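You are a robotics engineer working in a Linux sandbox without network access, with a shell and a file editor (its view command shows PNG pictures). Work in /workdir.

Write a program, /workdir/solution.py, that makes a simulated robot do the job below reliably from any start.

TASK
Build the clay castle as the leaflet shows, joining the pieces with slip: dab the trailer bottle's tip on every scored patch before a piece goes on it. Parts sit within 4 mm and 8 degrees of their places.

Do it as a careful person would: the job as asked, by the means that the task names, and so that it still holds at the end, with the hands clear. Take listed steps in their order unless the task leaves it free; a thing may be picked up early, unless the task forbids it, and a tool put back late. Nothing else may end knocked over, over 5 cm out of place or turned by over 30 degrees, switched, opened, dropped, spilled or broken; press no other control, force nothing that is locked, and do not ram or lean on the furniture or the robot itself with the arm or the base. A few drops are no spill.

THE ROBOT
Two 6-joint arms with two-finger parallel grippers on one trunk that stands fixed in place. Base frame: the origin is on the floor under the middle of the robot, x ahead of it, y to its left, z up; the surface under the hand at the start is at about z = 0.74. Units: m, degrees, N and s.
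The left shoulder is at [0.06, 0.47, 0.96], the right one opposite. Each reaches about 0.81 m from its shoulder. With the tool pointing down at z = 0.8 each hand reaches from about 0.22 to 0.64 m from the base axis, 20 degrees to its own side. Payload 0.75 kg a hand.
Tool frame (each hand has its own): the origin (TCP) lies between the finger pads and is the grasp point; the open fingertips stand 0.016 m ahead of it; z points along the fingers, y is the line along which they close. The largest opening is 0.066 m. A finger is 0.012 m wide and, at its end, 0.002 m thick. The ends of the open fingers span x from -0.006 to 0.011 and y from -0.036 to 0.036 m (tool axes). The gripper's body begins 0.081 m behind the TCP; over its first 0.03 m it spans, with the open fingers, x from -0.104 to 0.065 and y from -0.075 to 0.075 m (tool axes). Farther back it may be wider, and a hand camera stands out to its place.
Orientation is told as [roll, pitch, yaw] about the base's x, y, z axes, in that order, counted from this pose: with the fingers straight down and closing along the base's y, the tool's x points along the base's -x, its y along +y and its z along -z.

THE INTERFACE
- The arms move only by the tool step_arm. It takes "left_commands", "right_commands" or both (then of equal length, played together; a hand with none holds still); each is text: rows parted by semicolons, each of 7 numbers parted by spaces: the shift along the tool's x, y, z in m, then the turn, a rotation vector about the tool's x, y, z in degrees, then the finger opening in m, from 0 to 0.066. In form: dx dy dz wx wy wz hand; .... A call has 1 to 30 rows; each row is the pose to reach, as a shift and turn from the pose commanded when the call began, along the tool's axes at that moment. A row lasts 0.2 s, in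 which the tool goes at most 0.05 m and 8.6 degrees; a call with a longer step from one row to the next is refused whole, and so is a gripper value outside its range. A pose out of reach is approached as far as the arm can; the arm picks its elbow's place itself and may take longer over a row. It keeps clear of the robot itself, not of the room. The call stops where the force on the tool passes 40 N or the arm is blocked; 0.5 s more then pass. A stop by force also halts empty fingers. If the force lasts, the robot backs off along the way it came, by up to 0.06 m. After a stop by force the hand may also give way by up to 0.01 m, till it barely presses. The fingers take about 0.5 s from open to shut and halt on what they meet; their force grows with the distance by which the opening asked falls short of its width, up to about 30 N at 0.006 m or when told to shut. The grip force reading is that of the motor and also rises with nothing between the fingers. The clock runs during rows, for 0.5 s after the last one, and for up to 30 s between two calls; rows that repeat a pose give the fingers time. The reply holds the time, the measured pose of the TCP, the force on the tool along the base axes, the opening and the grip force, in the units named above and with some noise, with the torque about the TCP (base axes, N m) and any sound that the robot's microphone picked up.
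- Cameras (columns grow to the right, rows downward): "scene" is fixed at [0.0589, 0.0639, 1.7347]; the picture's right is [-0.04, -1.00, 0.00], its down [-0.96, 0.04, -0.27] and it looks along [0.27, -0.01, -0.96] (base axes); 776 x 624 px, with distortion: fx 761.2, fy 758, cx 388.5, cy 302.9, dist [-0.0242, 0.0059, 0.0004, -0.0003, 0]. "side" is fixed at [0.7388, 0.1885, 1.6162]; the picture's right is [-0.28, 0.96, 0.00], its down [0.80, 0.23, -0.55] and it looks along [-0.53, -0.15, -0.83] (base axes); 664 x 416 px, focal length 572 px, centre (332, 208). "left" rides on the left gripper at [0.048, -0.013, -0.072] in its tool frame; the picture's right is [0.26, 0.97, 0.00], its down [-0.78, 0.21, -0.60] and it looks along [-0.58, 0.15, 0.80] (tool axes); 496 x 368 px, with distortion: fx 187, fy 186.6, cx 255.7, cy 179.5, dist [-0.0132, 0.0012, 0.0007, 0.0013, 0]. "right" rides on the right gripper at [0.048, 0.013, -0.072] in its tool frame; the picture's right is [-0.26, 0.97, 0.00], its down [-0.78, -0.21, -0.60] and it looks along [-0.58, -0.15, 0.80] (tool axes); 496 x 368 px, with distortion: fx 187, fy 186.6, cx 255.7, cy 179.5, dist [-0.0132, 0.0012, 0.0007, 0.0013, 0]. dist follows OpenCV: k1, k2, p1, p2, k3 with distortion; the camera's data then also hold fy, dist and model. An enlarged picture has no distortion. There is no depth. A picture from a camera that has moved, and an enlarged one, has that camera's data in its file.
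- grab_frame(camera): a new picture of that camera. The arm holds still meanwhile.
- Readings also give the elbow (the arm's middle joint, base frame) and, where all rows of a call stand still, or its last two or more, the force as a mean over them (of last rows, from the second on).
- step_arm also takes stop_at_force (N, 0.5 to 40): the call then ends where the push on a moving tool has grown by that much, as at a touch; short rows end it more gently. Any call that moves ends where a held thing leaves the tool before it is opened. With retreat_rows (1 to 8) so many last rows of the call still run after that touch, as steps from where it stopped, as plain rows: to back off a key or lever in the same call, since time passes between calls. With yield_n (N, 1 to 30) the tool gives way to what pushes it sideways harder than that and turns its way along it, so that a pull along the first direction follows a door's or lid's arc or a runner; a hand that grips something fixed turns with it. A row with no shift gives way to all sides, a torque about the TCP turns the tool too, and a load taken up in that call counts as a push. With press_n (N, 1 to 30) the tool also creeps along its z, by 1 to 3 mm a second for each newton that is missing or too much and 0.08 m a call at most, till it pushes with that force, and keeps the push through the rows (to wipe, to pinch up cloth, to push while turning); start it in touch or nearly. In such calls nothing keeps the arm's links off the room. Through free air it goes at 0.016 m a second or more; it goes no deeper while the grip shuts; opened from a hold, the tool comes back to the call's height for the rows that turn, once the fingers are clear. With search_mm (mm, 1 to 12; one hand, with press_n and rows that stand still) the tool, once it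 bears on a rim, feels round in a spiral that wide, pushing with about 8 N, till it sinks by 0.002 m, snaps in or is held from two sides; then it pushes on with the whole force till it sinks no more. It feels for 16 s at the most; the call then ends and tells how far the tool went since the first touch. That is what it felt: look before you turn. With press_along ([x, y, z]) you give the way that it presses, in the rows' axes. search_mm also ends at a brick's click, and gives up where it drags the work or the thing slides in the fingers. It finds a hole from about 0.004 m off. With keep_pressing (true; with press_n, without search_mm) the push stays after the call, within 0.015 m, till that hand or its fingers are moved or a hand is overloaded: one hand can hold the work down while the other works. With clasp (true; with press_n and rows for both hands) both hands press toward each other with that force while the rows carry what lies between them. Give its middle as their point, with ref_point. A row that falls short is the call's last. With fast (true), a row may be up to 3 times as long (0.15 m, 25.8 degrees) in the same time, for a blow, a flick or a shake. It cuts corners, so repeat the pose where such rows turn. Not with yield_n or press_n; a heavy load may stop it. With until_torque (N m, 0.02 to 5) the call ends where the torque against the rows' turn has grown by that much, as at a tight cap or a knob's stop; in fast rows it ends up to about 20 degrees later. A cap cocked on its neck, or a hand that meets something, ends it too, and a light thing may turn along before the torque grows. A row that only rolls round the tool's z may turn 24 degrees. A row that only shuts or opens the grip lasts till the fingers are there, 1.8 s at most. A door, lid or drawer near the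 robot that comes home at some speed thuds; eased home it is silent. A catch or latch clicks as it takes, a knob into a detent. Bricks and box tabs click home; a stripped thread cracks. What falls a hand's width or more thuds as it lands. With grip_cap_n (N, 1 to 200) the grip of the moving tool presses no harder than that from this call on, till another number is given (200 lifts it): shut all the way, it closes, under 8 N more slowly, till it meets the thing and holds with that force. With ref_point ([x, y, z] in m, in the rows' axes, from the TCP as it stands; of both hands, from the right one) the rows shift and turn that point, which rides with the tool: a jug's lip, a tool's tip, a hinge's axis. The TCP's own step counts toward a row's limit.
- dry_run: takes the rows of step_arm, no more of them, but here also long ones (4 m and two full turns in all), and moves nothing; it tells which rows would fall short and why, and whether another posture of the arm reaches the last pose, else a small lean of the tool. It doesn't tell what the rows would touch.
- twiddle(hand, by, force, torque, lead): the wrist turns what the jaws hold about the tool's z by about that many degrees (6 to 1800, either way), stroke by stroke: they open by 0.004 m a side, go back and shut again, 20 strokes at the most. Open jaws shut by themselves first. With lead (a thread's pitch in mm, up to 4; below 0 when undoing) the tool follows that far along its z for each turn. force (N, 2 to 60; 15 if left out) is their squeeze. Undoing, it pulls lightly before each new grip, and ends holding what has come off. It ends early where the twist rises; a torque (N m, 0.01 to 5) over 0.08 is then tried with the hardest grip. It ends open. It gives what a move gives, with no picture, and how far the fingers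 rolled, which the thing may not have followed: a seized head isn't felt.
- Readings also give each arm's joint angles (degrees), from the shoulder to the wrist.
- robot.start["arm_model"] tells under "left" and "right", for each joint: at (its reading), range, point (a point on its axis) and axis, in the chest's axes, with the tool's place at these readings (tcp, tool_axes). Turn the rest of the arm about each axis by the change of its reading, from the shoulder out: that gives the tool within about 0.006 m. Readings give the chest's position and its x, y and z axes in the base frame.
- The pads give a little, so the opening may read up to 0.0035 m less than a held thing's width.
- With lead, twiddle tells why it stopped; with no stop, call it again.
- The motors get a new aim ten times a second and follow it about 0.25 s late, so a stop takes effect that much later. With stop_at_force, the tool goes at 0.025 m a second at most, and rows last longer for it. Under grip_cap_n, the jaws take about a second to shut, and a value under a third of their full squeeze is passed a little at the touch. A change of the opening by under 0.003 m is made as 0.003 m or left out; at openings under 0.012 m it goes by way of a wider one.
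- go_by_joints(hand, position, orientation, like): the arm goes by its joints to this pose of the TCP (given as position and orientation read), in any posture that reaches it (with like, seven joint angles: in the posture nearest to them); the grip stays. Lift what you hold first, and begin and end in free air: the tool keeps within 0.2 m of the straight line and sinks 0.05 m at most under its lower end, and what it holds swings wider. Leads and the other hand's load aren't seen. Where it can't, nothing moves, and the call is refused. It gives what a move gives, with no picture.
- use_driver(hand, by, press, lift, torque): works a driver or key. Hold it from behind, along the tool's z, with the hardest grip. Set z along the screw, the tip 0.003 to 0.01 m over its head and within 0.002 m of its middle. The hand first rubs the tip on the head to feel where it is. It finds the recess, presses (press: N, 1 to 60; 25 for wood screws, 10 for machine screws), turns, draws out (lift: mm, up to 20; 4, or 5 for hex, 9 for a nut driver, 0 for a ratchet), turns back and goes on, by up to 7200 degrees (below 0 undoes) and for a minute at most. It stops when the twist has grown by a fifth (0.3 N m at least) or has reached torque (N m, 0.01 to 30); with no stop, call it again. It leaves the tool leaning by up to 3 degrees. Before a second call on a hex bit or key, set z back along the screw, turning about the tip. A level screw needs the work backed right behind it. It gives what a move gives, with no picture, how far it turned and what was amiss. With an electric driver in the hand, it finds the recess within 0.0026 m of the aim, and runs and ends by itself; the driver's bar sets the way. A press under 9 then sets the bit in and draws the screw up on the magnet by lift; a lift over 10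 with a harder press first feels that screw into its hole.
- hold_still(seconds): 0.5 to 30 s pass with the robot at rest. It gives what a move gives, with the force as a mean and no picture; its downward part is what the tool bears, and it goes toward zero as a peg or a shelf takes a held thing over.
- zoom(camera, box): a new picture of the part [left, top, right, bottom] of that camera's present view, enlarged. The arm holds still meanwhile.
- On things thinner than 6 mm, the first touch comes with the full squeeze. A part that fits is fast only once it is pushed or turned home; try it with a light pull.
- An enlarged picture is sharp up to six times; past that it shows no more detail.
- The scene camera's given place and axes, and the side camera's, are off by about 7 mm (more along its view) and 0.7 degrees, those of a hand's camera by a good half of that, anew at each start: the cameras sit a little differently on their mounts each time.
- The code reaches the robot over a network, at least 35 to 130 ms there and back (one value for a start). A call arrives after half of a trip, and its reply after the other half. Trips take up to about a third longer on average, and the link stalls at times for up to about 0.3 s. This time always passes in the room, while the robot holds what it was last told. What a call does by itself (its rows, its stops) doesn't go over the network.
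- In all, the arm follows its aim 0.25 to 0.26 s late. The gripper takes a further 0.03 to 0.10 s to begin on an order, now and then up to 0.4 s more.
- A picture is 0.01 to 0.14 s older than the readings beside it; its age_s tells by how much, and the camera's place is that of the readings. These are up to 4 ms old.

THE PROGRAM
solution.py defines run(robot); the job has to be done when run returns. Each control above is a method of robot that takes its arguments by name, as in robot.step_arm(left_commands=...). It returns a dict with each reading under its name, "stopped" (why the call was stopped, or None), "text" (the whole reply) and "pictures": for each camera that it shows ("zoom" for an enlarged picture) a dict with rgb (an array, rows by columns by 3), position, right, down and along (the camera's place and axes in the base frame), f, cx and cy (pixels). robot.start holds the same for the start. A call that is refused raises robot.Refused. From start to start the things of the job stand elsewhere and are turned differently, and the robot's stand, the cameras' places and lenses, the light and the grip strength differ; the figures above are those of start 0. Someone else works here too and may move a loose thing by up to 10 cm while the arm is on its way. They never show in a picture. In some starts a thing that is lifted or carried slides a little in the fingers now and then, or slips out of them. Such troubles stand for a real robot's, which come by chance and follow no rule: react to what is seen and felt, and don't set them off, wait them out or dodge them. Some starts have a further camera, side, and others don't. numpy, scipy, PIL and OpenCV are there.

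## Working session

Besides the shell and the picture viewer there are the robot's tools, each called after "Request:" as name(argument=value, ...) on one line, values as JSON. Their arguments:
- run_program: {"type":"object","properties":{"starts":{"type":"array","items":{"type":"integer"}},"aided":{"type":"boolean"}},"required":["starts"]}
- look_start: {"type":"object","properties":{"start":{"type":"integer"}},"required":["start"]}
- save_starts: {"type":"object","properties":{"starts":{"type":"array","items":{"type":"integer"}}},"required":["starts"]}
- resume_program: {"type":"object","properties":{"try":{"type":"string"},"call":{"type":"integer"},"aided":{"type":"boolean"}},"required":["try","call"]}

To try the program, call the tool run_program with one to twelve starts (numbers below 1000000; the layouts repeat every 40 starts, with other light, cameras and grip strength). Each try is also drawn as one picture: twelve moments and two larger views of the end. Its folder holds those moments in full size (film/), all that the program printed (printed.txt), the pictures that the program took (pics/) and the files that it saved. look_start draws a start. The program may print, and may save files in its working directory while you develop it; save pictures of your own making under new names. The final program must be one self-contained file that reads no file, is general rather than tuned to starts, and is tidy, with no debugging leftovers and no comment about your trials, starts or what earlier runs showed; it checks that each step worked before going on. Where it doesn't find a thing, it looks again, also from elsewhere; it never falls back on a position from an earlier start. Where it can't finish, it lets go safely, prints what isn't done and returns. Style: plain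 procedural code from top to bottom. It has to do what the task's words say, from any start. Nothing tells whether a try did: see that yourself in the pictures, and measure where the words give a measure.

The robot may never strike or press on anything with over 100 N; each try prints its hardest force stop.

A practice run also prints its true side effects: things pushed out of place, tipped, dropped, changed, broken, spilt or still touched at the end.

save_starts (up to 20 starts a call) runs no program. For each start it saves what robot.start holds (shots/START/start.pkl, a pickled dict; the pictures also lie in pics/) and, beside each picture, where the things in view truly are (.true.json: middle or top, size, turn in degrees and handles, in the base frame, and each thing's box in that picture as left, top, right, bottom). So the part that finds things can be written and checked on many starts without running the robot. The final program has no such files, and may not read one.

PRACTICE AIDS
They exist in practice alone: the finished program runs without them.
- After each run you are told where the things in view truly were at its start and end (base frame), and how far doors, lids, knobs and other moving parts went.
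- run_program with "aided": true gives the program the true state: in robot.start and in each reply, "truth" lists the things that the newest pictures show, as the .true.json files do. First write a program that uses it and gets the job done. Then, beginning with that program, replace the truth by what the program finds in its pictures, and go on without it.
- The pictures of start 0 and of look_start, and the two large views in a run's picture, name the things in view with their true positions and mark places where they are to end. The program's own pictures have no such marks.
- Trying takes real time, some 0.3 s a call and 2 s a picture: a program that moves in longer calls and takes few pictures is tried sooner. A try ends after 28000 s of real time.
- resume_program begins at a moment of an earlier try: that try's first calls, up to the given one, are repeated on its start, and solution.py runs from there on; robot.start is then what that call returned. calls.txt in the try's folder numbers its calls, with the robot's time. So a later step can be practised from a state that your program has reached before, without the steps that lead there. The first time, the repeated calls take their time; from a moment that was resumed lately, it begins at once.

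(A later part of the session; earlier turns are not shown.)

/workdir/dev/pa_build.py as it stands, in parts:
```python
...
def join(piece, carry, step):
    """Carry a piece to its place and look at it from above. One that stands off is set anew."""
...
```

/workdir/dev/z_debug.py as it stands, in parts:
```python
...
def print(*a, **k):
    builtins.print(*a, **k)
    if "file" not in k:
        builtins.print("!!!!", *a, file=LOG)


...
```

Request:
run_program(starts=[7000,7001,7002,7003,7004,7005,7006,7007,7008,7009,7010,7011])

```text
start 7000: the program ran to its end; ended at 986 s after 497 calls; force stops 0; side effects: none; picture: runs/069_start7000/film.png
truly, at the start (base frame, m): castle floor middle [0.365, 0.042, 0.753], turned 0.0 degrees; gate wall middle [0.323, 0.17, 0.776], turned -90.0 degrees; window wall middle [0.395, 0.155, 0.776], turned -90.0 degrees; short wall middle [0.362, 0.317, 0.767], turned 2.0 degrees; round tower middle [0.368, 0.259, 0.783], turned -143.0 degrees; cone roof middle [0.278, -0.085, 0.769], turned -125.0 degrees; short wall middle [0.423, 0.227, 0.776], turned 91.0 degrees; round tower middle [0.29, 0.304, 0.783], turned 139.0 degrees; cone roof middle [0.256, -0.302, 0.769], turned 139.0 degrees; battlement roof middle [0.356, -0.194, 0.758], turned 7.0 degrees; square turret middle [0.221, 0.057, 0.762], turned -169.0 degrees; pyramid spire middle [0.209, -0.015, 0.765], turned -13.0 degrees; slip trailer bottle middle [0.345, -0.305, 0.829], turned -90.0 degrees; clay pieces board middle [0.315, -0.02, 0.744], turned -90.0 degrees; wire scoring tool middle [0.473, 0.259, 0.746], turned -86.0 degrees; trailer stand middle [0.345, -0.305, 0.786], turned -90.0 degrees
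truly, at the end (base frame, m): castle floor middle [0.364, 0.043, 0.753], turned 0.0 degrees; gate wall middle [0.363, 0.027, 0.786], turned -180.0 degrees; window wall middle [0.365, 0.072, 0.786], turned 180.0 degrees; short wall middle [0.402, 0.05, 0.786], turned -90.0 degrees; round tower middle [0.296, 0.051, 0.794], turned 122.0 degrees; cone roof middle [0.296, 0.051, 0.849], turned 130.0 degrees; short wall middle [0.328, 0.05, 0.786], turned 91.0 degrees; round tower middle [0.433, 0.05, 0.793], turned -133.0 degrees; cone roof middle [0.433, 0.05, 0.849], turned -73.0 degrees; battlement roof middle [0.363, 0.05, 0.823], turned 180.0 degrees; square turret middle [0.365, 0.051, 0.838], turned 179.0 degrees; pyramid spire middle [0.364, 0.052, 0.869], turned 0.0 degrees; black engobe brush middle [0.468, 0.7, 0.746], turned -88.0 degrees; slip trailer bottle middle [0.345, -0.306, 0.829], turned -90.0 degrees; slip brush middle [0.468, 0.47, 0.746], turned -93.0 degrees; trailer stand middle [0.345, -0.305, 0.786], turned -90.0 degrees

start 7001: the program ran to its end; ended at 947 s after 523 calls; force stops 0; side effects: none; picture: runs/069_start7001/film.png
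truly, at the start (base frame, m): castle floor middle [0.526, -0.135, 0.753], turned -90.0 degrees; gate wall middle [0.481, 0.055, 0.776], turned -90.0 degrees; window wall middle [0.553, 0.04, 0.776], turned -90.0 degrees; short wall middle [0.542, 0.105, 0.776], turned 178.0 degrees; round tower middle [0.508, 0.187, 0.783], turned -54.0 degrees; cone roof middle [0.412, -0.27, 0.769], turned -90.0 degrees; short wall middle [0.564, 0.161, 0.776], turned 30.0 degrees; round tower middle [0.399, 0.108, 0.783], turned -91.0 degrees; cone roof middle [0.371, -0.344, 0.769], turned -165.0 degrees; battlement roof middle [0.488, -0.306, 0.758], turned 93.0 degrees; square turret middle [0.442, -0.077, 0.762], turned -34.0 degrees; pyramid spire middle [0.42, -0.147, 0.765], turned 19.0 degrees; slip trailer bottle middle [0.502, -0.42, 0.829], turned -90.0 degrees; clay pieces board middle [0.473, -0.135, 0.744], turned -90.0 degrees; trailer stand middle [0.502, -0.42, 0.786], turned -90.0 degrees; castle leaflet middle [0.716, -0.173, 0.873], turned -90.0 degrees
truly, at the end (base frame, m): castle floor middle [0.527, -0.137, 0.753], turned -89.0 degrees; gate wall middle [0.511, -0.136, 0.786], turned -89.0 degrees; window wall middle [0.557, -0.136, 0.786], turned -89.0 degrees; short wall middle [0.532, -0.099, 0.786], turned 1.0 degrees; round tower middle [0.533, -0.205, 0.794], turned -55.0 degrees; cone roof middle [0.532, -0.069, 0.849], turned -15.0 degrees; short wall middle [0.536, -0.172, 0.786], turned 179.0 degrees; round tower middle [0.533, -0.068, 0.793], turned 166.0 degrees; cone roof middle [0.534, -0.206, 0.849], turned -119.0 degrees; battlement roof middle [0.533, -0.137, 0.823], turned 91.0 degrees; square turret middle [0.533, -0.137, 0.838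], turned -89.0 degrees; pyramid spire middle [0.534, -0.137, 0.869], turned 1.0 degrees; slip trailer bottle middle [0.5, -0.42, 0.829], turned -88.0 degrees; trailer stand middle [0.5, -0.42, 0.786], turned -91.0 degrees; black engobe brush middle [0.618, 0.6, 0.746], turned -88.0 degrees; left table drawer middle [0.558, 0.605, 0.633], slid to 0.0 (shut 0.0, open 0.32)
truly, parts that move: left table drawer slides from 0 (shut) to 320 (open) mm: 0 at the start, 0 to 0 on the way, 0 at the end; right table drawer slides from 0 (shut) to 320 (open) mm: 0 at the start, 0 to 0 on the way, 0 at the end

start 7002: the program ran to its end; ended at 951 s after 498 calls; force stops 0; side effects: none; picture: runs/069_start7002/film.png
truly, at the start (base frame, m): castle floor middle [0.418, -0.12, 0.753], turned -90.0 degrees; gate wall middle [0.373, 0.07, 0.776], turned -90.0 degrees; window wall middle [0.445, 0.055, 0.776], turned -90.0 degrees; short wall middle [0.449, 0.14, 0.776], turned 119.0 degrees; round tower middle [0.249, 0.022, 0.783], turned 42.0 degrees; cone roof middle [0.276, -0.233, 0.769], turned 150.0 degrees; short wall middle [0.348, -0.241, 0.776], turned -105.0 degrees; round tower middle [0.274, 0.164, 0.783], turned -46.0 degrees; cone roof middle [0.257, -0.16, 0.769], turned 55.0 degrees; battlement roof middle [0.425, -0.298, 0.758], turned -90.0 degrees; square turret middle [0.496, 0.121, 0.758], turned -90.0 degrees; pyramid spire middle [0.331, -0.094, 0.765], turned 42.0 degrees; slip trailer bottle middle [0.395, -0.405, 0.829], turned -90.0 degrees; clay pieces board middle [0.365, -0.12, 0.744], turned -90.0 degrees; trailer stand middle [0.395, -0.405, 0.786], turned -90.0 degrees; wire scoring tool middle [0.523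, 0.159, 0.746], turned -86.0 degrees
truly, at the end (base frame, m): castle floor middle [0.419, -0.12, 0.753], turned -90.0 degrees; gate wall middle [0.403, -0.118, 0.786], turned -90.0 degrees; window wall middle [0.448, -0.119, 0.786], turned -90.0 degrees; short wall middle [0.426, -0.156, 0.786], turned -1.0 degrees; round tower middle [0.425, -0.052, 0.793], turned 13.0 degrees; cone roof middle [0.426, -0.187, 0.849], turned 91.0 degrees; short wall middle [0.425, -0.082, 0.786], turned -1.0 degrees; round tower middle [0.426, -0.188, 0.794], turned -30.0 degrees; cone roof middle [0.425, -0.052, 0.849], turned -18.0 degrees; battlement roof middle [0.425, -0.12, 0.823], turned -90.0 degrees; square turret middle [0.425, -0.118, 0.838], turned 179.0 degrees; pyramid spire middle [0.425, -0.119, 0.869], turned 0.0 degrees; slip trailer bottle middle [0.394, -0.408, 0.829], turned -90.0 degrees; trailer stand middle [0.393, -0.407, 0.786], turned -91.0 degrees; black engobe brush middle [0.518, 0.6, 0.746], turned -88.0 degrees; slip brush middle [0.518, 0.37, 0.746], turned -93.0 degrees

start 7003: the program ran to its end; ended at 954 s after 500 calls; force stops 0; side effects: none; picture: runs/069_start7003/film.png
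truly, at the start (base frame, m): castle floor middle [0.476, -0.177, 0.753], turned -90.0 degrees; gate wall middle [0.432, 0.013, 0.776], turned -90.0 degrees; window wall middle [0.504, -0.002, 0.776], turned -90.0 degrees; short wall middle [0.446, 0.134, 0.776], turned 51.0 degrees; round tower middle [0.32, -0.008, 0.783], turned -97.0 degrees; cone roof middle [0.311, -0.145, 0.769], turned -2.0 degrees; short wall middle [0.38, -0.18, 0.776], turned 119.0 degrees; round tower middle [0.342, 0.087, 0.783], turned 176.0 degrees; cone roof middle [0.33, -0.47, 0.769], turned 34.0 degrees; battlement roof middle [0.338, -0.293, 0.758], turned 90.0 degrees; square turret middle [0.53, -0.31, 0.762], turned -64.0 degrees; pyramid spire middle [0.433, -0.38, 0.765], turned 15.0 degrees; slip trailer bottle middle [0.451, -0.462, 0.829], turned -90.0 degrees; clay pieces board middle [0.422, -0.177, 0.744], turned -90.0 degrees; wire scoring tool middle [0.573, 0.109, 0.746], turned -86.0 degrees; trailer stand middle [0.451, -0.462, 0.786], turned -90.0 degrees
truly, at the end (base frame, m): castle floor middle [0.474, -0.178, 0.753], turned -90.0 degrees; gate wall middle [0.459, -0.177, 0.786], turned -90.0 degrees; window wall middle [0.504, -0.177, 0.786], turned -90.0 degrees; short wall middle [0.481, -0.215, 0.786], turned 0.0 degrees; round tower middle [0.481, -0.108, 0.794], turned 79.0 degrees; cone roof middle [0.48, -0.107, 0.85], turned -57.0 degrees; short wall middle [0.482, -0.141, 0.786], turned -180.0 degrees; round tower middle [0.482, -0.245, 0.793], turned -156.0 degrees; cone roof middle [0.483, -0.246, 0.849], turned 20.0 degrees; battlement roof middle [0.48, -0.178, 0.823], turned 90.0 degrees; square turret middle [0.481, -0.178, 0.837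], turned -90.0 degrees; pyramid spire middle [0.481, -0.178, 0.868], turned 91.0 degrees; slip trailer bottle middle [0.449, -0.463, 0.829], turned -88.0 degrees; trailer stand middle [0.449, -0.462, 0.786], turned -91.0 degrees; black engobe brush middle [0.568, 0.55, 0.746], turned -88.0 degrees; left table drawer middle [0.508, 0.555, 0.633], slid to 0.0 (shut 0.0, open 0.32)
truly, parts that move: left table drawer slides from 0 (shut) to 320 (open) mm: 0 at the start, 0 to 0 on the way, 0 at the end; right table drawer slides from 0 (shut) to 320 (open) mm: 0 at the start, 0 to 0 on the way, 0 at the end
685 s: the right hand lost its hold

start 7004: the program ran to its end; ended at 1083 s after 584 calls; force stops 0; side effects: none; picture: runs/069_start7004/film.png
truly, at the start (base frame, m): castle floor middle [0.417, -0.135, 0.753], turned -90.0 degrees; gate wall middle [0.372, 0.055, 0.776], turned -90.0 degrees; window wall middle [0.444, 0.04, 0.776], turned -90.0 degrees; short wall middle [0.358, 0.238, 0.744], turned 145.0 degrees; round tower middle [0.476, 0.165, 0.783], turned 74.0 degrees; cone roof middle [0.278, -0.224, 0.769], turned 72.0 degrees; short wall middle [0.342, -0.187, 0.776], turned -148.0 degrees; round tower middle [0.248, -0.006, 0.783], turned 64.0 degrees; cone roof middle [0.268, -0.302, 0.769], turned -65.0 degrees; battlement roof middle [0.395, -0.304, 0.758], turned 178.0 degrees; square turret middle [0.508, -0.342, 0.754], turned 99.0 degrees; pyramid spire middle [0.315, -0.426, 0.765], turned 134.0 degrees; slip trailer bottle middle [0.393, -0.42, 0.829], turned -90.0 degrees; trailer stand middle [0.393, -0.42, 0.786], turned -90.0 degrees; clay pieces board middle [0.364, -0.135, 0.744], turned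 -90.0 degrees; wire scoring tool middle [0.523, 0.159, 0.746], turned -86.0 degrees
truly, at the end (base frame, m): castle floor middle [0.418, -0.135, 0.753], turned -90.0 degrees; gate wall middle [0.403, -0.134, 0.786], turned -90.0 degrees; window wall middle [0.446, -0.134, 0.786], turned -90.0 degrees; short wall middle [0.425, -0.173, 0.786], turned 179.0 degrees; round tower middle [0.425, -0.204, 0.794], turned 16.0 degrees; cone roof middle [0.426, -0.066, 0.849], turned 28.0 degrees; short wall middle [0.424, -0.096, 0.786], turned -1.0 degrees; round tower middle [0.425, -0.065, 0.794], turned -57.0 degrees; cone roof middle [0.425, -0.206, 0.85], turned -108.0 degrees; battlement roof middle [0.425, -0.136, 0.824], turned -90.0 degrees; square turret middle [0.425, -0.136, 0.838], turned 90.0 degrees; pyramid spire middle [0.425, -0.136, 0.869], turned 179.0 degrees; slip trailer bottle middle [0.388, -0.422, 0.829], turned -100.0 degrees; trailer stand middle [0.389, -0.422, 0.786], turned -89.0 degrees; black engobe brush middle [0.518, 0.6, 0.746], turned -88.0 degrees; slip brush middle [0.518, 0.37, 0.746], turned -93.0 degrees

start 7005: the program ran to its end; ended at 929 s after 505 calls; force stops 0; side effects: none; picture: runs/069_start7005/film.png
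truly, at the start (base frame, m): castle floor middle [0.438, -0.103, 0.753], turned 88.0 degrees; gate wall middle [0.373, 0.07, 0.776], turned -90.0 degrees; window wall middle [0.445, 0.055, 0.776], turned -90.0 degrees; short wall middle [0.307, -0.157, 0.776], turned -24.0 degrees; round tower middle [0.455, 0.2, 0.783], turned 38.0 degrees; cone roof middle [0.316, -0.207, 0.769], turned 92.0 degrees; short wall middle [0.279, -0.113, 0.776], turned 152.0 degrees; round tower middle [0.321, 0.202, 0.783], turned 31.0 degrees; cone roof middle [0.287, -0.374, 0.769], turned -73.0 degrees; battlement roof middle [0.449, -0.261, 0.758], turned -92.0 degrees; square turret middle [0.343, -0.105, 0.762], turned -178.0 degrees; pyramid spire middle [0.255, -0.028, 0.765], turned -173.0 degrees; slip trailer bottle middle [0.395, -0.405, 0.829], turned -90.0 degrees; clay pieces board middle [0.365, -0.12, 0.744], turned -90.0 degrees; trailer stand middle [0.395, -0.405, 0.786], turned -90.0 degrees; castle leaflet middle [0.622, -0.14, 0.873], turned -90.0 degrees
truly, at the end (base frame, m): castle floor middle [0.438, -0.103, 0.753], turned 88.0 degrees; gate wall middle [0.456, -0.105, 0.786], turned -92.0 degrees; window wall middle [0.411, -0.1, 0.786], turned -92.0 degrees; short wall middle [0.431, -0.14, 0.786], turned 177.0 degrees; round tower middle [0.43, -0.17, 0.794], turned 22.0 degrees; cone roof middle [0.429, -0.17, 0.849], turned 75.0 degrees; short wall middle [0.436, -0.066, 0.786], turned 177.0 degrees; round tower middle [0.434, -0.033, 0.794], turned -107.0 degrees; cone roof middle [0.434, -0.034, 0.849], turned 30.0 degrees; battlement roof middle [0.433, -0.103, 0.824], turned -92.0 degrees; square turret middle [0.433, -0.104, 0.838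], turned 178.0 degrees; pyramid spire middle [0.431, -0.102, 0.869], turned 178.0 degrees; slip trailer bottle middle [0.394, -0.406, 0.829], turned -90.0 degrees; trailer stand middle [0.394, -0.405, 0.786], turned -90.0 degrees; black engobe brush middle [0.518, 0.6, 0.746], turned -88.0 degrees; slip brush middle [0.518, 0.37, 0.746], turned -93.0 degrees

start 7006: the program ran to its end; ended at 977 s after 521 calls; force stops 0; side effects: none; picture: runs/069_start7006/film.png
truly, at the start (base frame, m): castle floor middle [0.418, -0.02, 0.753], turned -90.0 degrees; gate wall middle [0.373, 0.17, 0.776], turned -90.0 degrees; window wall middle [0.445, 0.155, 0.776], turned -90.0 degrees; short wall middle [0.269, 0.212, 0.776], turned 25.0 degrees; round tower middle [0.422, 0.288, 0.783], turned 136.0 degrees; cone roof middle [0.301, -0.129, 0.769], turned -141.0 degrees; short wall middle [0.292, -0.051, 0.776], turned -66.0 degrees; round tower middle [0.29, 0.272, 0.783], turned 171.0 degrees; cone roof middle [0.29, -0.266, 0.769], turned -104.0 degrees; battlement roof middle [0.404, -0.174, 0.758], turned 96.0 degrees; square turret middle [0.495, 0.115, 0.759], turned -163.0 degrees; pyramid spire middle [0.291, 0.054, 0.765], turned -115.0 degrees; slip trailer bottle middle [0.395, -0.305, 0.829], turned -90.0 degrees; trailer stand middle [0.395, -0.305, 0.786], turned -90.0 degrees; clay pieces board middle [0.365, -0.02, 0.744], turned -90.0 degrees; castle leaflet middle [0.622, -0.04, 0.873], turned -90.0 degrees
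truly, at the end (base frame, m): castle floor middle [0.418, -0.02, 0.753], turned -90.0 degrees; gate wall middle [0.403, -0.019, 0.786], turned -89.0 degrees; window wall middle [0.448, -0.021, 0.786], turned 91.0 degrees; short wall middle [0.425, -0.058, 0.786], turned 179.0 degrees; round tower middle [0.426, -0.089, 0.793], turned -164.0 degrees; cone roof middle [0.424, 0.048, 0.849], turned 176.0 degrees; short wall middle [0.424, 0.018, 0.786], turned 0.0 degrees; round tower middle [0.423, 0.048, 0.793], turned 99.0 degrees; cone roof middle [0.426, -0.088, 0.849], turned -104.0 degrees; battlement roof middle [0.424, -0.02, 0.823], turned 90.0 degrees; square turret middle [0.424, -0.02, 0.838], turned 180.0 degrees; pyramid spire middle [0.424, -0.021, 0.869], turned -90.0 degrees; slip trailer bottle middle [0.396, -0.306, 0.829], turned -89.0 degrees; black engobe brush middle [0.518, 0.7, 0.746], turned -88.0 degrees; slip brush middle [0.518, 0.47, 0.746], turned -93.0 degrees; trailer stand middle [0.395, -0.305, 0.786], turned -90.0 degrees
590 s: the spire seems to have moved

start 7007: the program ran to its end; ended at 958 s after 526 calls; force stops 0; side effects: none; picture: runs/069_start7007/film.png
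truly, at the start (base frame, m): castle floor middle [0.419, -0.07, 0.753], turned -90.0 degrees; gate wall middle [0.373, 0.12, 0.776], turned -90.0 degrees; window wall middle [0.445, 0.105, 0.776], turned -90.0 degrees; short wall middle [0.266, -0.047, 0.776], turned 63.0 degrees; round tower middle [0.258, 0.25, 0.783], turned -80.0 degrees; cone roof middle [0.344, -0.212, 0.769], turned -11.0 degrees; short wall middle [0.391, 0.047, 0.776], turned 175.0 degrees; round tower middle [0.475, 0.205, 0.783], turned -34.0 degrees; cone roof middle [0.256, -0.263, 0.769], turned -90.0 degrees; battlement roof middle [0.425, -0.248, 0.758], turned -90.0 degrees; square turret middle [0.311, 0.144, 0.762], turned -61.0 degrees; pyramid spire middle [0.361, -0.283, 0.765], turned 3.0 degrees; slip trailer bottle middle [0.395, -0.355, 0.829], turned -90.0 degrees; trailer stand middle [0.395, -0.355, 0.786], turned -90.0 degrees; clay pieces board middle [0.365, -0.07, 0.744], turned -90.0 degrees; castle leaflet middle [0.622, -0.09, 0.873], turned -90.0 degrees
truly, at the end (base frame, m): castle floor middle [0.418, -0.07, 0.753], turned -90.0 degrees; gate wall middle [0.403, -0.07, 0.786], turned -90.0 degrees; window wall middle [0.446, -0.069, 0.786], turned -90.0 degrees; short wall middle [0.425, -0.107, 0.786], turned -1.0 degrees; round tower middle [0.424, -0.002, 0.794], turned 176.0 degrees; cone roof middle [0.425, -0.001, 0.849], turned 109.0 degrees; short wall middle [0.425, -0.033, 0.786], turned 180.0 degrees; round tower middle [0.425, -0.139, 0.793], turned -34.0 degrees; cone roof middle [0.425, -0.138, 0.849], turned -149.0 degrees; battlement roof middle [0.425, -0.072, 0.823], turned -90.0 degrees; square turret middle [0.425, -0.07, 0.838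], turned 0.0 degrees; pyramid spire middle [0.424, -0.069, 0.869], turned 90.0 degrees; slip trailer bottle middle [0.395, -0.355, 0.829], turned -105.0 degrees; black engobe brush middle [0.518, 0.65, 0.746], turned -88.0 degrees; trailer stand middle [0.395, -0.355, 0.786], turned -90.0 degrees; slip brush middle [0.518, 0.42, 0.746], turned -93.0 degrees
631 s: the spire is not where the right hand expected it

start 7008: the program ran to its end; ended at 1054 s after 545 calls; force stops 0; side effects: none; picture: runs/069_start7008/film.png
truly, at the start (base frame, m): castle floor middle [0.518, -0.052, 0.753], turned -90.0 degrees; gate wall middle [0.472, 0.138, 0.776], turned -90.0 degrees; window wall middle [0.544, 0.123, 0.776], turned -90.0 degrees; short wall middle [0.419, 0.2, 0.776], turned 86.0 degrees; round tower middle [0.626, 0.246, 0.768], turned 59.0 degrees; cone roof middle [0.405, -0.188, 0.769], turned -90.0 degrees; short wall middle [0.408, 0.048, 0.776], turned 40.0 degrees; round tower middle [0.471, 0.218, 0.783], turned -13.0 degrees; cone roof middle [0.406, -0.268, 0.769], turned -90.0 degrees; battlement roof middle [0.544, -0.242, 0.758], turned -70.0 degrees; square turret middle [0.367, -0.32, 0.762], turned 96.0 degrees; pyramid spire middle [0.376, -0.052, 0.765], turned 135.0 degrees; wire scoring tool middle [0.619, 0.209, 0.746], turned -86.0 degrees; clay pieces board middle [0.465, -0.052, 0.744], turned -90.0 degrees; slip trailer bottle middle [0.496, -0.337, 0.829], turned -90.0 degrees; wooden spoon middle [0.654, 0.35, 0.748], turned -83.0 degrees
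truly, at the end (base frame, m): castle floor middle [0.518, -0.052, 0.753], turned -90.0 degrees; gate wall middle [0.502, -0.052, 0.786], turned 90.0 degrees; window wall middle [0.549, -0.051, 0.786], turned -90.0 degrees; short wall middle [0.525, -0.089, 0.786], turned 0.0 degrees; round tower middle [0.526, -0.119, 0.794], turned -101.0 degrees; cone roof middle [0.523, 0.017, 0.849], turned -32.0 degrees; short wall middle [0.524, -0.015, 0.786], turned 0.0 degrees; round tower middle [0.524, 0.017, 0.793], turned 61.0 degrees; cone roof middle [0.525, -0.12, 0.849], turned 80.0 degrees; battlement roof middle [0.524, -0.053, 0.823], turned 90.0 degrees; square turret middle [0.525, -0.053, 0.838], turned 91.0 degrees; pyramid spire middle [0.525, -0.053, 0.869], turned 180.0 degrees; slip trailer bottle middle [0.49, -0.339, 0.829], turned -91.0 degrees; trailer stand middle [0.49, -0.339, 0.786], turned -89.0 degrees; black engobe brush middle [0.618, 0.65, 0.746], turned -88.0 degrees; slip brush middle [0.618, 0.42, 0.746], turned -93.0 degrees

start 7009: the program ran to its end; ended at 1128 s after 611 calls; force stops 0; side effects: none; picture: runs/069_start7009/film.png
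truly, at the start (base frame, m): castle floor middle [0.538, 0.031, 0.753], turned -76.0 degrees; gate wall middle [0.473, 0.22, 0.776], turned -90.0 degrees; window wall middle [0.545, 0.205, 0.776], turned -90.0 degrees; short wall middle [0.639, 0.294, 0.763], turned 5.0 degrees; round tower middle [0.537, 0.349, 0.783], turned -112.0 degrees; cone roof middle [0.377, -0.149, 0.769], turned -77.0 degrees; short wall middle [0.369, 0.165, 0.776], turned 134.0 degrees; round tower middle [0.364, 0.22, 0.783], turned -42.0 degrees; cone roof middle [0.389, -0.26, 0.769], turned 74.0 degrees; battlement roof middle [0.525, -0.148, 0.758], turned -90.0 degrees; square turret middle [0.437, 0.112, 0.762], turned -109.0 degrees; pyramid spire middle [0.369, 0.074, 0.765], turned 154.0 degrees; slip trailer bottle middle [0.495, -0.255, 0.829], turned -90.0 degrees; trailer stand middle [0.495, -0.255, 0.786], turned -90.0 degrees; clay pieces board middle [0.465, 0.03, 0.744], turned -90.0 degrees; wire scoring tool middle [0.619, 0.309, 0.746], turned -86.0 degrees
truly, at the end (base frame, m): castle floor middle [0.538, 0.031, 0.753], turned -76.0 degrees; gate wall middle [0.524, 0.027, 0.786], turned 104.0 degrees; window wall middle [0.566, 0.038, 0.786], turned -75.0 degrees; short wall middle [0.554, -0.003, 0.786], turned -166.0 degrees; round tower middle [0.562, -0.033, 0.793], turned 129.0 degrees; cone roof middle [0.528, 0.098, 0.849], turned -92.0 degrees; short wall middle [0.536, 0.068, 0.786], turned 13.0 degrees; round tower middle [0.528, 0.099, 0.794], turned 61.0 degrees; cone roof middle [0.561, -0.033, 0.849], turned 134.0 degrees; battlement roof middle [0.545, 0.032, 0.823], turned -76.0 degrees; square turret middle [0.544, 0.034, 0.838],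 turned 105.0 degrees; pyramid spire middle [0.546, 0.034, 0.869], turned -164.0 degrees; slip trailer bottle middle [0.491, -0.257, 0.829], turned -88.0 degrees; slip brush middle [0.618, 0.52, 0.746], turned -93.0 degrees; black engobe brush middle [0.618, 0.75, 0.746], turned -88.0 degrees; trailer stand middle [0.491, -0.257, 0.786], turned -90.0 degrees
truly, parts that move: right table drawer slides from 0 (shut) to 320 (open) mm: 0 at the start, 0 to 0 on the way, 0 at the end
621 s: the turret is not where the left hand expected it
940 s: the right hand lost its hold

start 7010: the program ran to its end; ended at 1068 s after 563 calls; force stops 0; side effects: none; picture: runs/069_start7010/film.png
truly, at the start (base frame, m): castle floor middle [0.523, -0.095, 0.753], turned -90.0 degrees; gate wall middle [0.478, 0.095, 0.776], turned -90.0 degrees; window wall middle [0.55, 0.08, 0.776], turned -90.0 degrees; short wall middle [0.522, 0.198, 0.776], turned 144.0 degrees; round tower middle [0.355, -0.045, 0.783], turned -95.0 degrees; cone roof middle [0.41, -0.184, 0.769], turned -13.0 degrees; short wall middle [0.45, 0.214, 0.776], turned -6.0 degrees; round tower middle [0.366, 0.061, 0.783], turned 162.0 degrees; cone roof middle [0.405, -0.405, 0.769], turned -70.0 degrees; battlement roof middle [0.509, -0.26, 0.758], turned 79.0 degrees; square turret middle [0.393, 0.151, 0.762], turned -45.0 degrees; pyramid spire middle [0.362, -0.117, 0.765], turned -58.0 degrees; clay pieces board middle [0.47, -0.095, 0.744], turned -90.0 degrees; slip trailer bottle middle [0.5, -0.38, 0.829], turned -90.0 degrees; trailer stand middle [0.5, -0.38, 0.786], turned -90.0 degrees; wire scoring tool middle [0.623, 0.159, 0.746], turned -86.0 degrees
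truly, at the end (base frame, m): castle floor middle [0.523, -0.096, 0.753], turned -90.0 degrees; gate wall middle [0.507, -0.095, 0.786], turned -90.0 degrees; window wall middle [0.552, -0.095, 0.786], turned -90.0 degrees; short wall middle [0.529, -0.058, 0.786], turned 0.0 degrees; round tower middle [0.53, -0.026, 0.793], turned -159.0 degrees; cone roof middle [0.529, -0.027, 0.849], turned 3.0 degrees; short wall middle [0.529, -0.132, 0.786], turned 180.0 degrees; round tower middle [0.531, -0.164, 0.794], turned -163.0 degrees; cone roof middle [0.53, -0.164, 0.85], turned -26.0 degrees; battlement roof middle [0.529, -0.096, 0.823], turned -90.0 degrees; square turret middle [0.529, -0.095, 0.838], turned -91.0 degrees; pyramid spire middle [0.528, -0.095, 0.869], turned -89.0 degrees; slip trailer bottle middle [0.495, -0.381, 0.829], turned -92.0 degrees; trailer stand middle [0.496, -0.382, 0.786], turned -91.0 degrees; black engobe brush middle [0.618, 0.6, 0.746], turned -88.0 degrees

start 7011: the program ran to its end; ended at 1068 s after 555 calls; force stops 0; side effects: none; picture: runs/069_start7011/film.png
truly, at the start (base frame, m): castle floor middle [0.372, -0.054, 0.753], turned -88.0 degrees; gate wall middle [0.373, 0.12, 0.776], turned -90.0 degrees; window wall middle [0.445, 0.105, 0.776], turned -90.0 degrees; short wall middle [0.459, 0.023, 0.776], turned 166.0 degrees; round tower middle [0.266, 0.172, 0.783], turned 23.0 degrees; cone roof middle [0.295, -0.206, 0.769], turned -176.0 degrees; short wall middle [0.251, 0.257, 0.776], turned -18.0 degrees; round tower middle [0.515, 0.101, 0.776], turned -15.0 degrees; cone roof middle [0.259, -0.367, 0.769], turned 172.0 degrees; battlement roof middle [0.397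, -0.248, 0.758], turned -94.0 degrees; square turret middle [0.26, 0.06, 0.762], turned -83.0 degrees; pyramid spire middle [0.468, -0.33, 0.765], turned 168.0 degrees; wire scoring tool middle [0.523, 0.209, 0.746], turned -86.0 degrees; slip trailer bottle middle [0.395, -0.355, 0.829], turned -90.0 degrees; clay pieces board middle [0.365, -0.07, 0.744], turned -90.0 degrees; wooden spoon middle [0.562, 0.35, 0.747], turned -89.0 degrees
truly, at the end (base frame, m): castle floor middle [0.372, -0.055, 0.753], turned -88.0 degrees; gate wall middle [0.356, -0.055, 0.786], turned 92.0 degrees; window wall middle [0.4, -0.053, 0.786], turned -87.0 degrees; short wall middle [0.376, -0.017, 0.786], turned -178.0 degrees; round tower middle [0.383, -0.122, 0.793], turned 38.0 degrees; cone roof middle [0.377, 0.012, 0.85], turned 140.0 degrees; short wall middle [0.378, -0.092, 0.786], turned 2.0 degrees; round tower middle [0.377, 0.014, 0.794], turned -88.0 degrees; cone roof middle [0.382, -0.124, 0.849], turned 114.0 degrees; battlement roof middle [0.378, -0.055, 0.823], turned -88.0 degrees; square turret middle [0.379, -0.056, 0.838], turned -88.0 degrees; pyramid spire middle [0.38, -0.053, 0.869], turned -178.0 degrees; slip trailer bottle middle [0.391, -0.357, 0.829], turned -97.0 degrees; trailer stand middle [0.391, -0.356, 0.786], turned -89.0 degrees; black engobe brush middle [0.518, 0.65, 0.746], turned -88.0 degrees; slip brush middle [0.518, 0.42, 0.746], turned -93.0 degrees
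148 s: the right hand lost its hold
737 s: the right hand lost its hold
```

```bash
cd /workdir; ls runs/069_start7000 | head; cat dev/score.py | head -60
```

```text
calls.txt
film
film.png
pics
printed.txt
solution.py
import sys,glob,pickle,numpy as np
np.set_printoptions(precision=1,suppress=True,linewidth=220)
W={'window wall':[(0,22,90)],'gate wall':[(0,-22,90)],'short wall':[(-37,0,0),(37,0,0)],'battlement roof':[(0,0,90)],'square turret':[(0,0,0)],'pyramid spire':[(0,0,0)],'round tower':[(-68.3,0,0),(68.3,0,0)],'cone roof':[(-68.3,0,0),(68.3,0,0)]}
Z={'window wall':33,'gate wall':33,'short wall':33,'battlement roof':70,'square turret':85,'pyramid spire':116,'round tower':40,'cone roof':96}
def score(truth):
    f=[t for t in truth if t['name']=='castle floor'][0];a=np.radians(f['yaw']);R=np.array([[np.cos(a),-np.sin(a),0],[np.sin(a),np.cos(a),0],[0,0,1]]);out=[]
    for t in truth:
        if t['name'] in W:
            p=(np.array(t['centre'])-f['centre'])@R*1000+[0,-6.5,0]
            x,y,_=min(W[t['name']],key=lambda w:abs(w[0]-p[0]));e=p-[x,y,Z[t['name']]]
            turn=(t['yaw']-f['yaw']+45)%90-45 if t['name'] not in('round tower','cone roof') else 0
            out.append((t['name'].split()[0][:4],e,turn,t['tilt']))
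    return out
if __name__=='__main__':
  for d in sorted(sum([glob.glob('/workdir/runs/%03d_*'%int(r)) for r in sys.argv[1:]],[])):
    if not glob.glob(d+"/L*.pkl"): continue
    try: truth=pickle.load(open(d+'/end.pkl','rb'))
    except FileNotFoundError: truth=pickle.load(open(sorted(glob.glob(d+'/L*.pkl'))[-1],'rb'))[3]
    o=score(truth)
    print(d.split('/')[-1],len(o),'max %.1f mm %.0f deg tilt %.0f |'%(max(np.linalg.norm(e) for _,e,_,_ in o),max(abs(t) for _,_,t,_ in o),max(t for *_,t in o)),' '.join('%s(%.1f,%.1f,%.1f)'%(n,*e) for n,e,_,_ in o if np.linalg.norm(e)>1.8))
```

```bash
cd /workdir/dev; cat > sc2.py <<'EOF'
"""stdin lines: start | floor x y yaw | gate x y yaw | window | short | short | tower x y | tower | cone | cone | roof x y yaw | turret | spire (mm)"""
import sys, numpy as np
N=['gate','window','short','short','tower','tower','cone','cone','roof','turret','spire']
G={'gate':[(0,-22)],'window':[(0,22)],'short':[(-37,0),(37,0)],'tower':[(-68.3,0),(68.3,0)],'cone':[(-68.3,0),(68.3,0)],'roof':[(0,0)],'turret':[(0,0)],'spire':[(0,0)]}
for line in sys.stdin:
    if not line.strip(): continue
    s,f,*r=[[float(v) for v in p.split()] for p in line.split('|')]
    a=np.radians(f[2]);R=np.array([[np.cos(a),-np.sin(a)],[np.sin(a),np.cos(a)]]);o=[]
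    for n,p in zip(N,r):
        q=(np.array(p[:2])-f[:2])@R-[0,6.5]
        e=min(np.linalg.norm(q-g) for g in G[n]);t=abs((p[2]-f[2]+45)%90-45) if len(p)>2 else 0
        o.append((e,t,n))
    print(int(s[0]),len(o),'max %.1f mm (%s), %.0f deg;'%(max(o)[0],max(o)[2],max(t for _,t,_ in o)),' '.join('%s %.1f'%(n,e) for e,t,n in o if e>2.2))
EOF
python3 sc2.py <<'EOF'
7000|364 43 0|363 27 -180|365 72 180|402 50 -90|328 50 91|296 51|433 50|296 51|433 50|363 50 180|365 51 179|364 52 0
7001|527 -137 -89|511 -136 -89|557 -136 -89|532 -99 1|536 -172 179|533 -205|533 -68|532 -69|534 -206|533 -137 91|533 -137 -89|534 -137 1
7002|419 -120 -90|403 -118 -90|448 -119 -90|426 -156 -1|425 -82 -1|425 -52|426 -188|426 -187|425 -52|425 -120 -90|425 -118 179|425 -119 0
7003|474 -178 -90|459 -177 -90|504 -177 -90|481 -215 0|482 -141 -180|481 -108|482 -245|480 -107|483 -246|480 -178 90|481 -178 -90|481 -178 91
7004|418 -135 -90|403 -134 -90|446 -134 -90|425 -173 179|424 -96 -1|425 -204|425 -65|426 -66|425 -206|425 -136 -90|425 -136 90|425 -136 179
7005|438 -103 88|456 -105 -92|411 -100 -92|431 -140 177|436 -66 177|430 -170|434 -33|429 -170|434 -34|433 -103 -92|433 -104 178|431 -102 178
7006|418 -20 -90|403 -19 -89|448 -21 91|425 -58 179|424 18 0|426 -89|423 48|424 48|426 -88|424 -20 90|424 -20 180|424 -21 -90
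7007|418 -70 -90|403 -70 -90|446 -69 -90|425 -107 -1|425 -33 180|424 -2|425 -139|425 -1|425 -138|425 -72 -90|425 -70 0|424 -69 90
7008|518 -52 -90|502 -52 90|549 -51 -90|525 -89 0|524 -15 0|526 -119|524 17|523 17|525 -120|524 -53 90|525 -53 91|525 -53 180
7009|538 31 -76|524 27 104|566 38 -75|554 -3 -166|536 68 13|562 -33|528 99|528 98|561 -33|545 32 -76|544 34 105|546 34 -164
7010|523 -96 -90|507 -95 -90|552 -95 -90|529 -58 0|529 -132 180|530 -26|531 -164|529 -27|530 -164|529 -96 -90|529 -95 -91|528 -95 -89
7011|372 -55 -88|356 -55 92|400 -53 -87|376 -17 -178|378 -92 2|383 -122|377 14|377 12|382 -124|378 -55 -88|379 -56 -88|380 -53 -178
EOF
cat ../runs/069_start70{03,09,11}/printed.txt
```

```text
7000 11 max 2.5 mm (spire), 1 deg; spire 2.5
7001 11 max 2.6 mm (short), 2 deg; short 2.6
7002 11 max 2.1 mm (gate), 1 deg; 
7003 11 max 2.7 mm (cone), 1 deg; cone 2.7 cone 2.5
7004 11 max 2.7 mm (cone), 1 deg; cone 2.7
7005 11 max 3.2 mm (short), 1 deg; gate 2.9 window 2.5 short 3.2
7006 11 max 1.8 mm (window), 1 deg; 
7007 11 max 2.1 mm (roof), 1 deg; 
7008 11 max 2.7 mm (window), 1 deg; window 2.7
7009 11 max 2.2 mm (spire), 2 deg; spire 2.2
7010 11 max 1.8 mm (spire), 1 deg; 
7011 11 max 2.4 mm (tower), 1 deg; tower 2.4 spire 2.3
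685 s: the right hand lost its hold
621 s: the turret is not where the left hand expected it
940 s: the right hand lost its hold
148 s: the right hand lost its hold
737 s: the right hand lost its hold
```

View /workdir/runs/069_start7011/film.png

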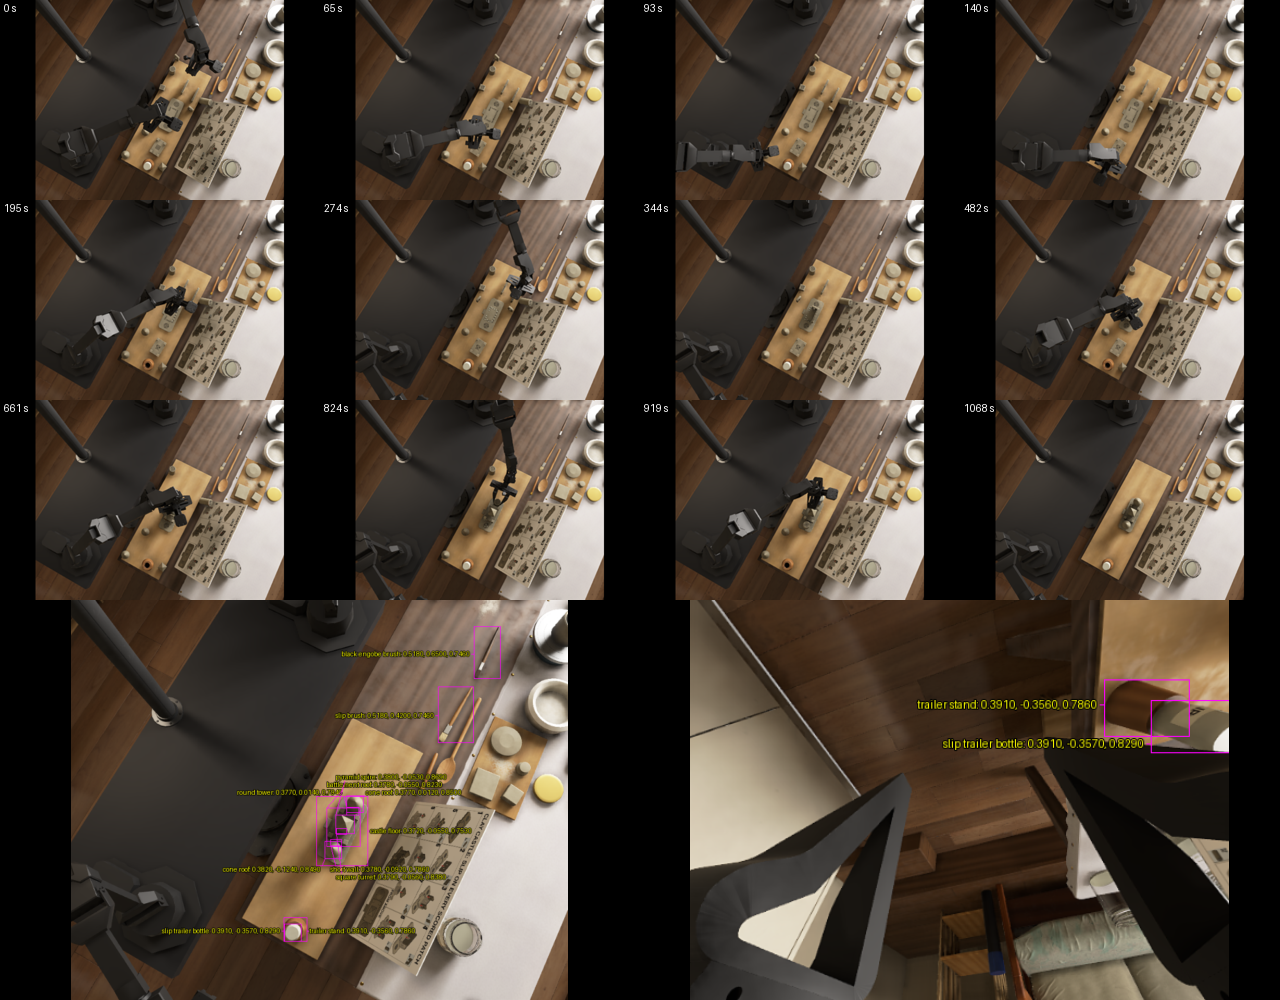

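```bash
cd /workdir; grep -n -i -E "trial|debug|earlier|layout|practice|todo|tried|\bstarts?\b" solution.py | cut -c1-170; python3 -m pyflakes solution.py 2>&1 | head; sed -n 1,14p solution.py; python3 - <<'EOF'
import ast,re
src=open('/workdir/solution.py').read();t=ast.parse(src)
names=[n.name for n in t.body if isinstance(n,(ast.FunctionDef,ast.ClassDef))]+[x.id for n in t.body if isinstance(n,ast.Assign) for tg in n.targets for x in ast.walk(tg) if isinstance(x,ast.Name)]
print([n for n in names if len(re.findall(r'\b'+n+r'\b',src))<2], len(names), [n for n in set(names) if names.count(n)>1])
EOF
```

```text
350:        start, local = apply(back, eye), apply(back, points)
351:        rays = local - start
354:            along = np.clip(rays @ (part.middle - start) / lengths, 0, 1)
355:            miss = start + along[:, None] * rays - part.middle
358:                at_eye = part.planes[:, :3] @ start + part.planes[:, 3] - margin
413:    trials = RNG.standard_normal((int(np.clip(60 * cells, 300, 5000)), flow.shape[2])) * 1.3
414:    trials[0] = 0
418:        z = trials.astype(np.float32)
421:        best = trials[np.argsort(-score)[:25]]
423:        trials = np.vstack([best, np.repeat(best, 16, 0) + steps])
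778:    found, missing, tried = [], list(missing), {}
785:                if key not in tried:
786:                    tried[key] = candidates(survey, kind, seed, how)
787:                    for thing in tried[key]:
789:                pool += tried[key]
895:def new_arm(name, start):
900:    tool = read_pose(start, arm)
903:    arm.lens = view_of(start["pictures"][name])
1045:        trial = body(variant.kind, thing.T @ variant.turn)
1046:        trial.known = True
1047:        for patch in trial.shape.scored:
1048:            strength, _ = scoring(view, trial, patch * [1, 1, 1, 0.8, 0.8], blockers)
1051:        if trial.shape.openings and abs(sight @ trial.T[:3, 1]) > 0.25 * distance:
1052:            points, pixels, normals = edge_points(view, trial, 2.0, (), blockers)
1053:            local = np.abs(apply(inverse(trial.T), points) - trial.shape.middle)
1054:            inner = (local < trial.shape.corners.max(0) - trial.shape.middle - np.array([3, -1, 3]) * MM).all(1)
1143:    start, end = (tool_at(arm, q)[:3, 3] for q in (a, b))
1144:    side = np.cross(UP, end - start)
1147:            q, point = a + share * (b - a), start + share * (end - start) + sway * side / np.linalg.norm(side)
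1262:    first focus to start from. With clay, that focus must have this colour. Gives the best quality and freedoms."""
1264:    start, best = [t.T for t in movers], (-1.0,)
1266:        for thing, T in zip(movers, start):
1298:    start, best, shift = tool @ (arm.grip if covered else arm.first_grip), (0.35, None), 0.6 if covered else 1.5
1299:    # Each try: the swing and drop that it starts from, how far it may have shifted, swung and sunk from there, and
1303:    spare = (apply(start, held.shape.corners)[:, 2].max() - pads[2]) / MM
1308:        held.T = twisted(start, np.r_[-drop * MM * UP, swung * DEG * tool[:3, 1]], pads)
1523:        trial = body(thing.kind, thing.T)
1525:        judge(survey, trial, loose_spread(thing, 1.0))
1527:        thing.lost = check and (not thing.sure or trial.score < 0.95 and (trial.seen > 30 or thing is not bottle))
1529:            if check and thing.flat and miss_of(trial.T, thing.T)[0] > 4 * MM:
1530:                thing.T = trial.T
1753:    """least[state, arm, grasp] is the cost of holding so in state 0 (start), 1 (goal) or on the board.
1803:            start = best_in(0, arm, grasp)
1804:            return Record(arm=WORLD.arms[arm], grasp=inverse(piece.T) @ tools[start, grasp], width=grasps.width[grasp],
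1805:                          span=grasps.width[grasp] + spans[start], cost=total, last=end == 1,
2194:    step.tried = piece
2290:    piece, goal, step.tried = step.tried, WORLD.floor.T @ step.place, None
2478:                      aside=np.r_[aside, 0] * MM, slack=slack * MM, tried=None, seat=None, joined=None)
2498:    if steps[0].tried is not None:
2521:    """At the start and after a trouble: get the hands out of the work, see where everything is, and free the hands."""
2530:                step.tried = None if step.tried is arm.held else step.tried
2539:    WORLD.arms = [new_arm(name, robot.start) for name in ("left", "right")]
2540:    take_readings(robot.start)
python3.13: No module named pyflakes
"""Build the clay castle: find the pieces, dab slip on every scored patch, set each piece on it.

Every thing is a known solid whose edges are fitted to the pictures. The scene camera lays out
the table; the hand cameras correct the soft arms and guide each grip, dab and placing.
"""
import itertools
from types import SimpleNamespace as Record

import cv2
import numpy as np
from scipy.linalg import eigvalsh
from scipy.spatial import ConvexHull
from scipy.spatial.transform import Rotation

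[] 234 []
```

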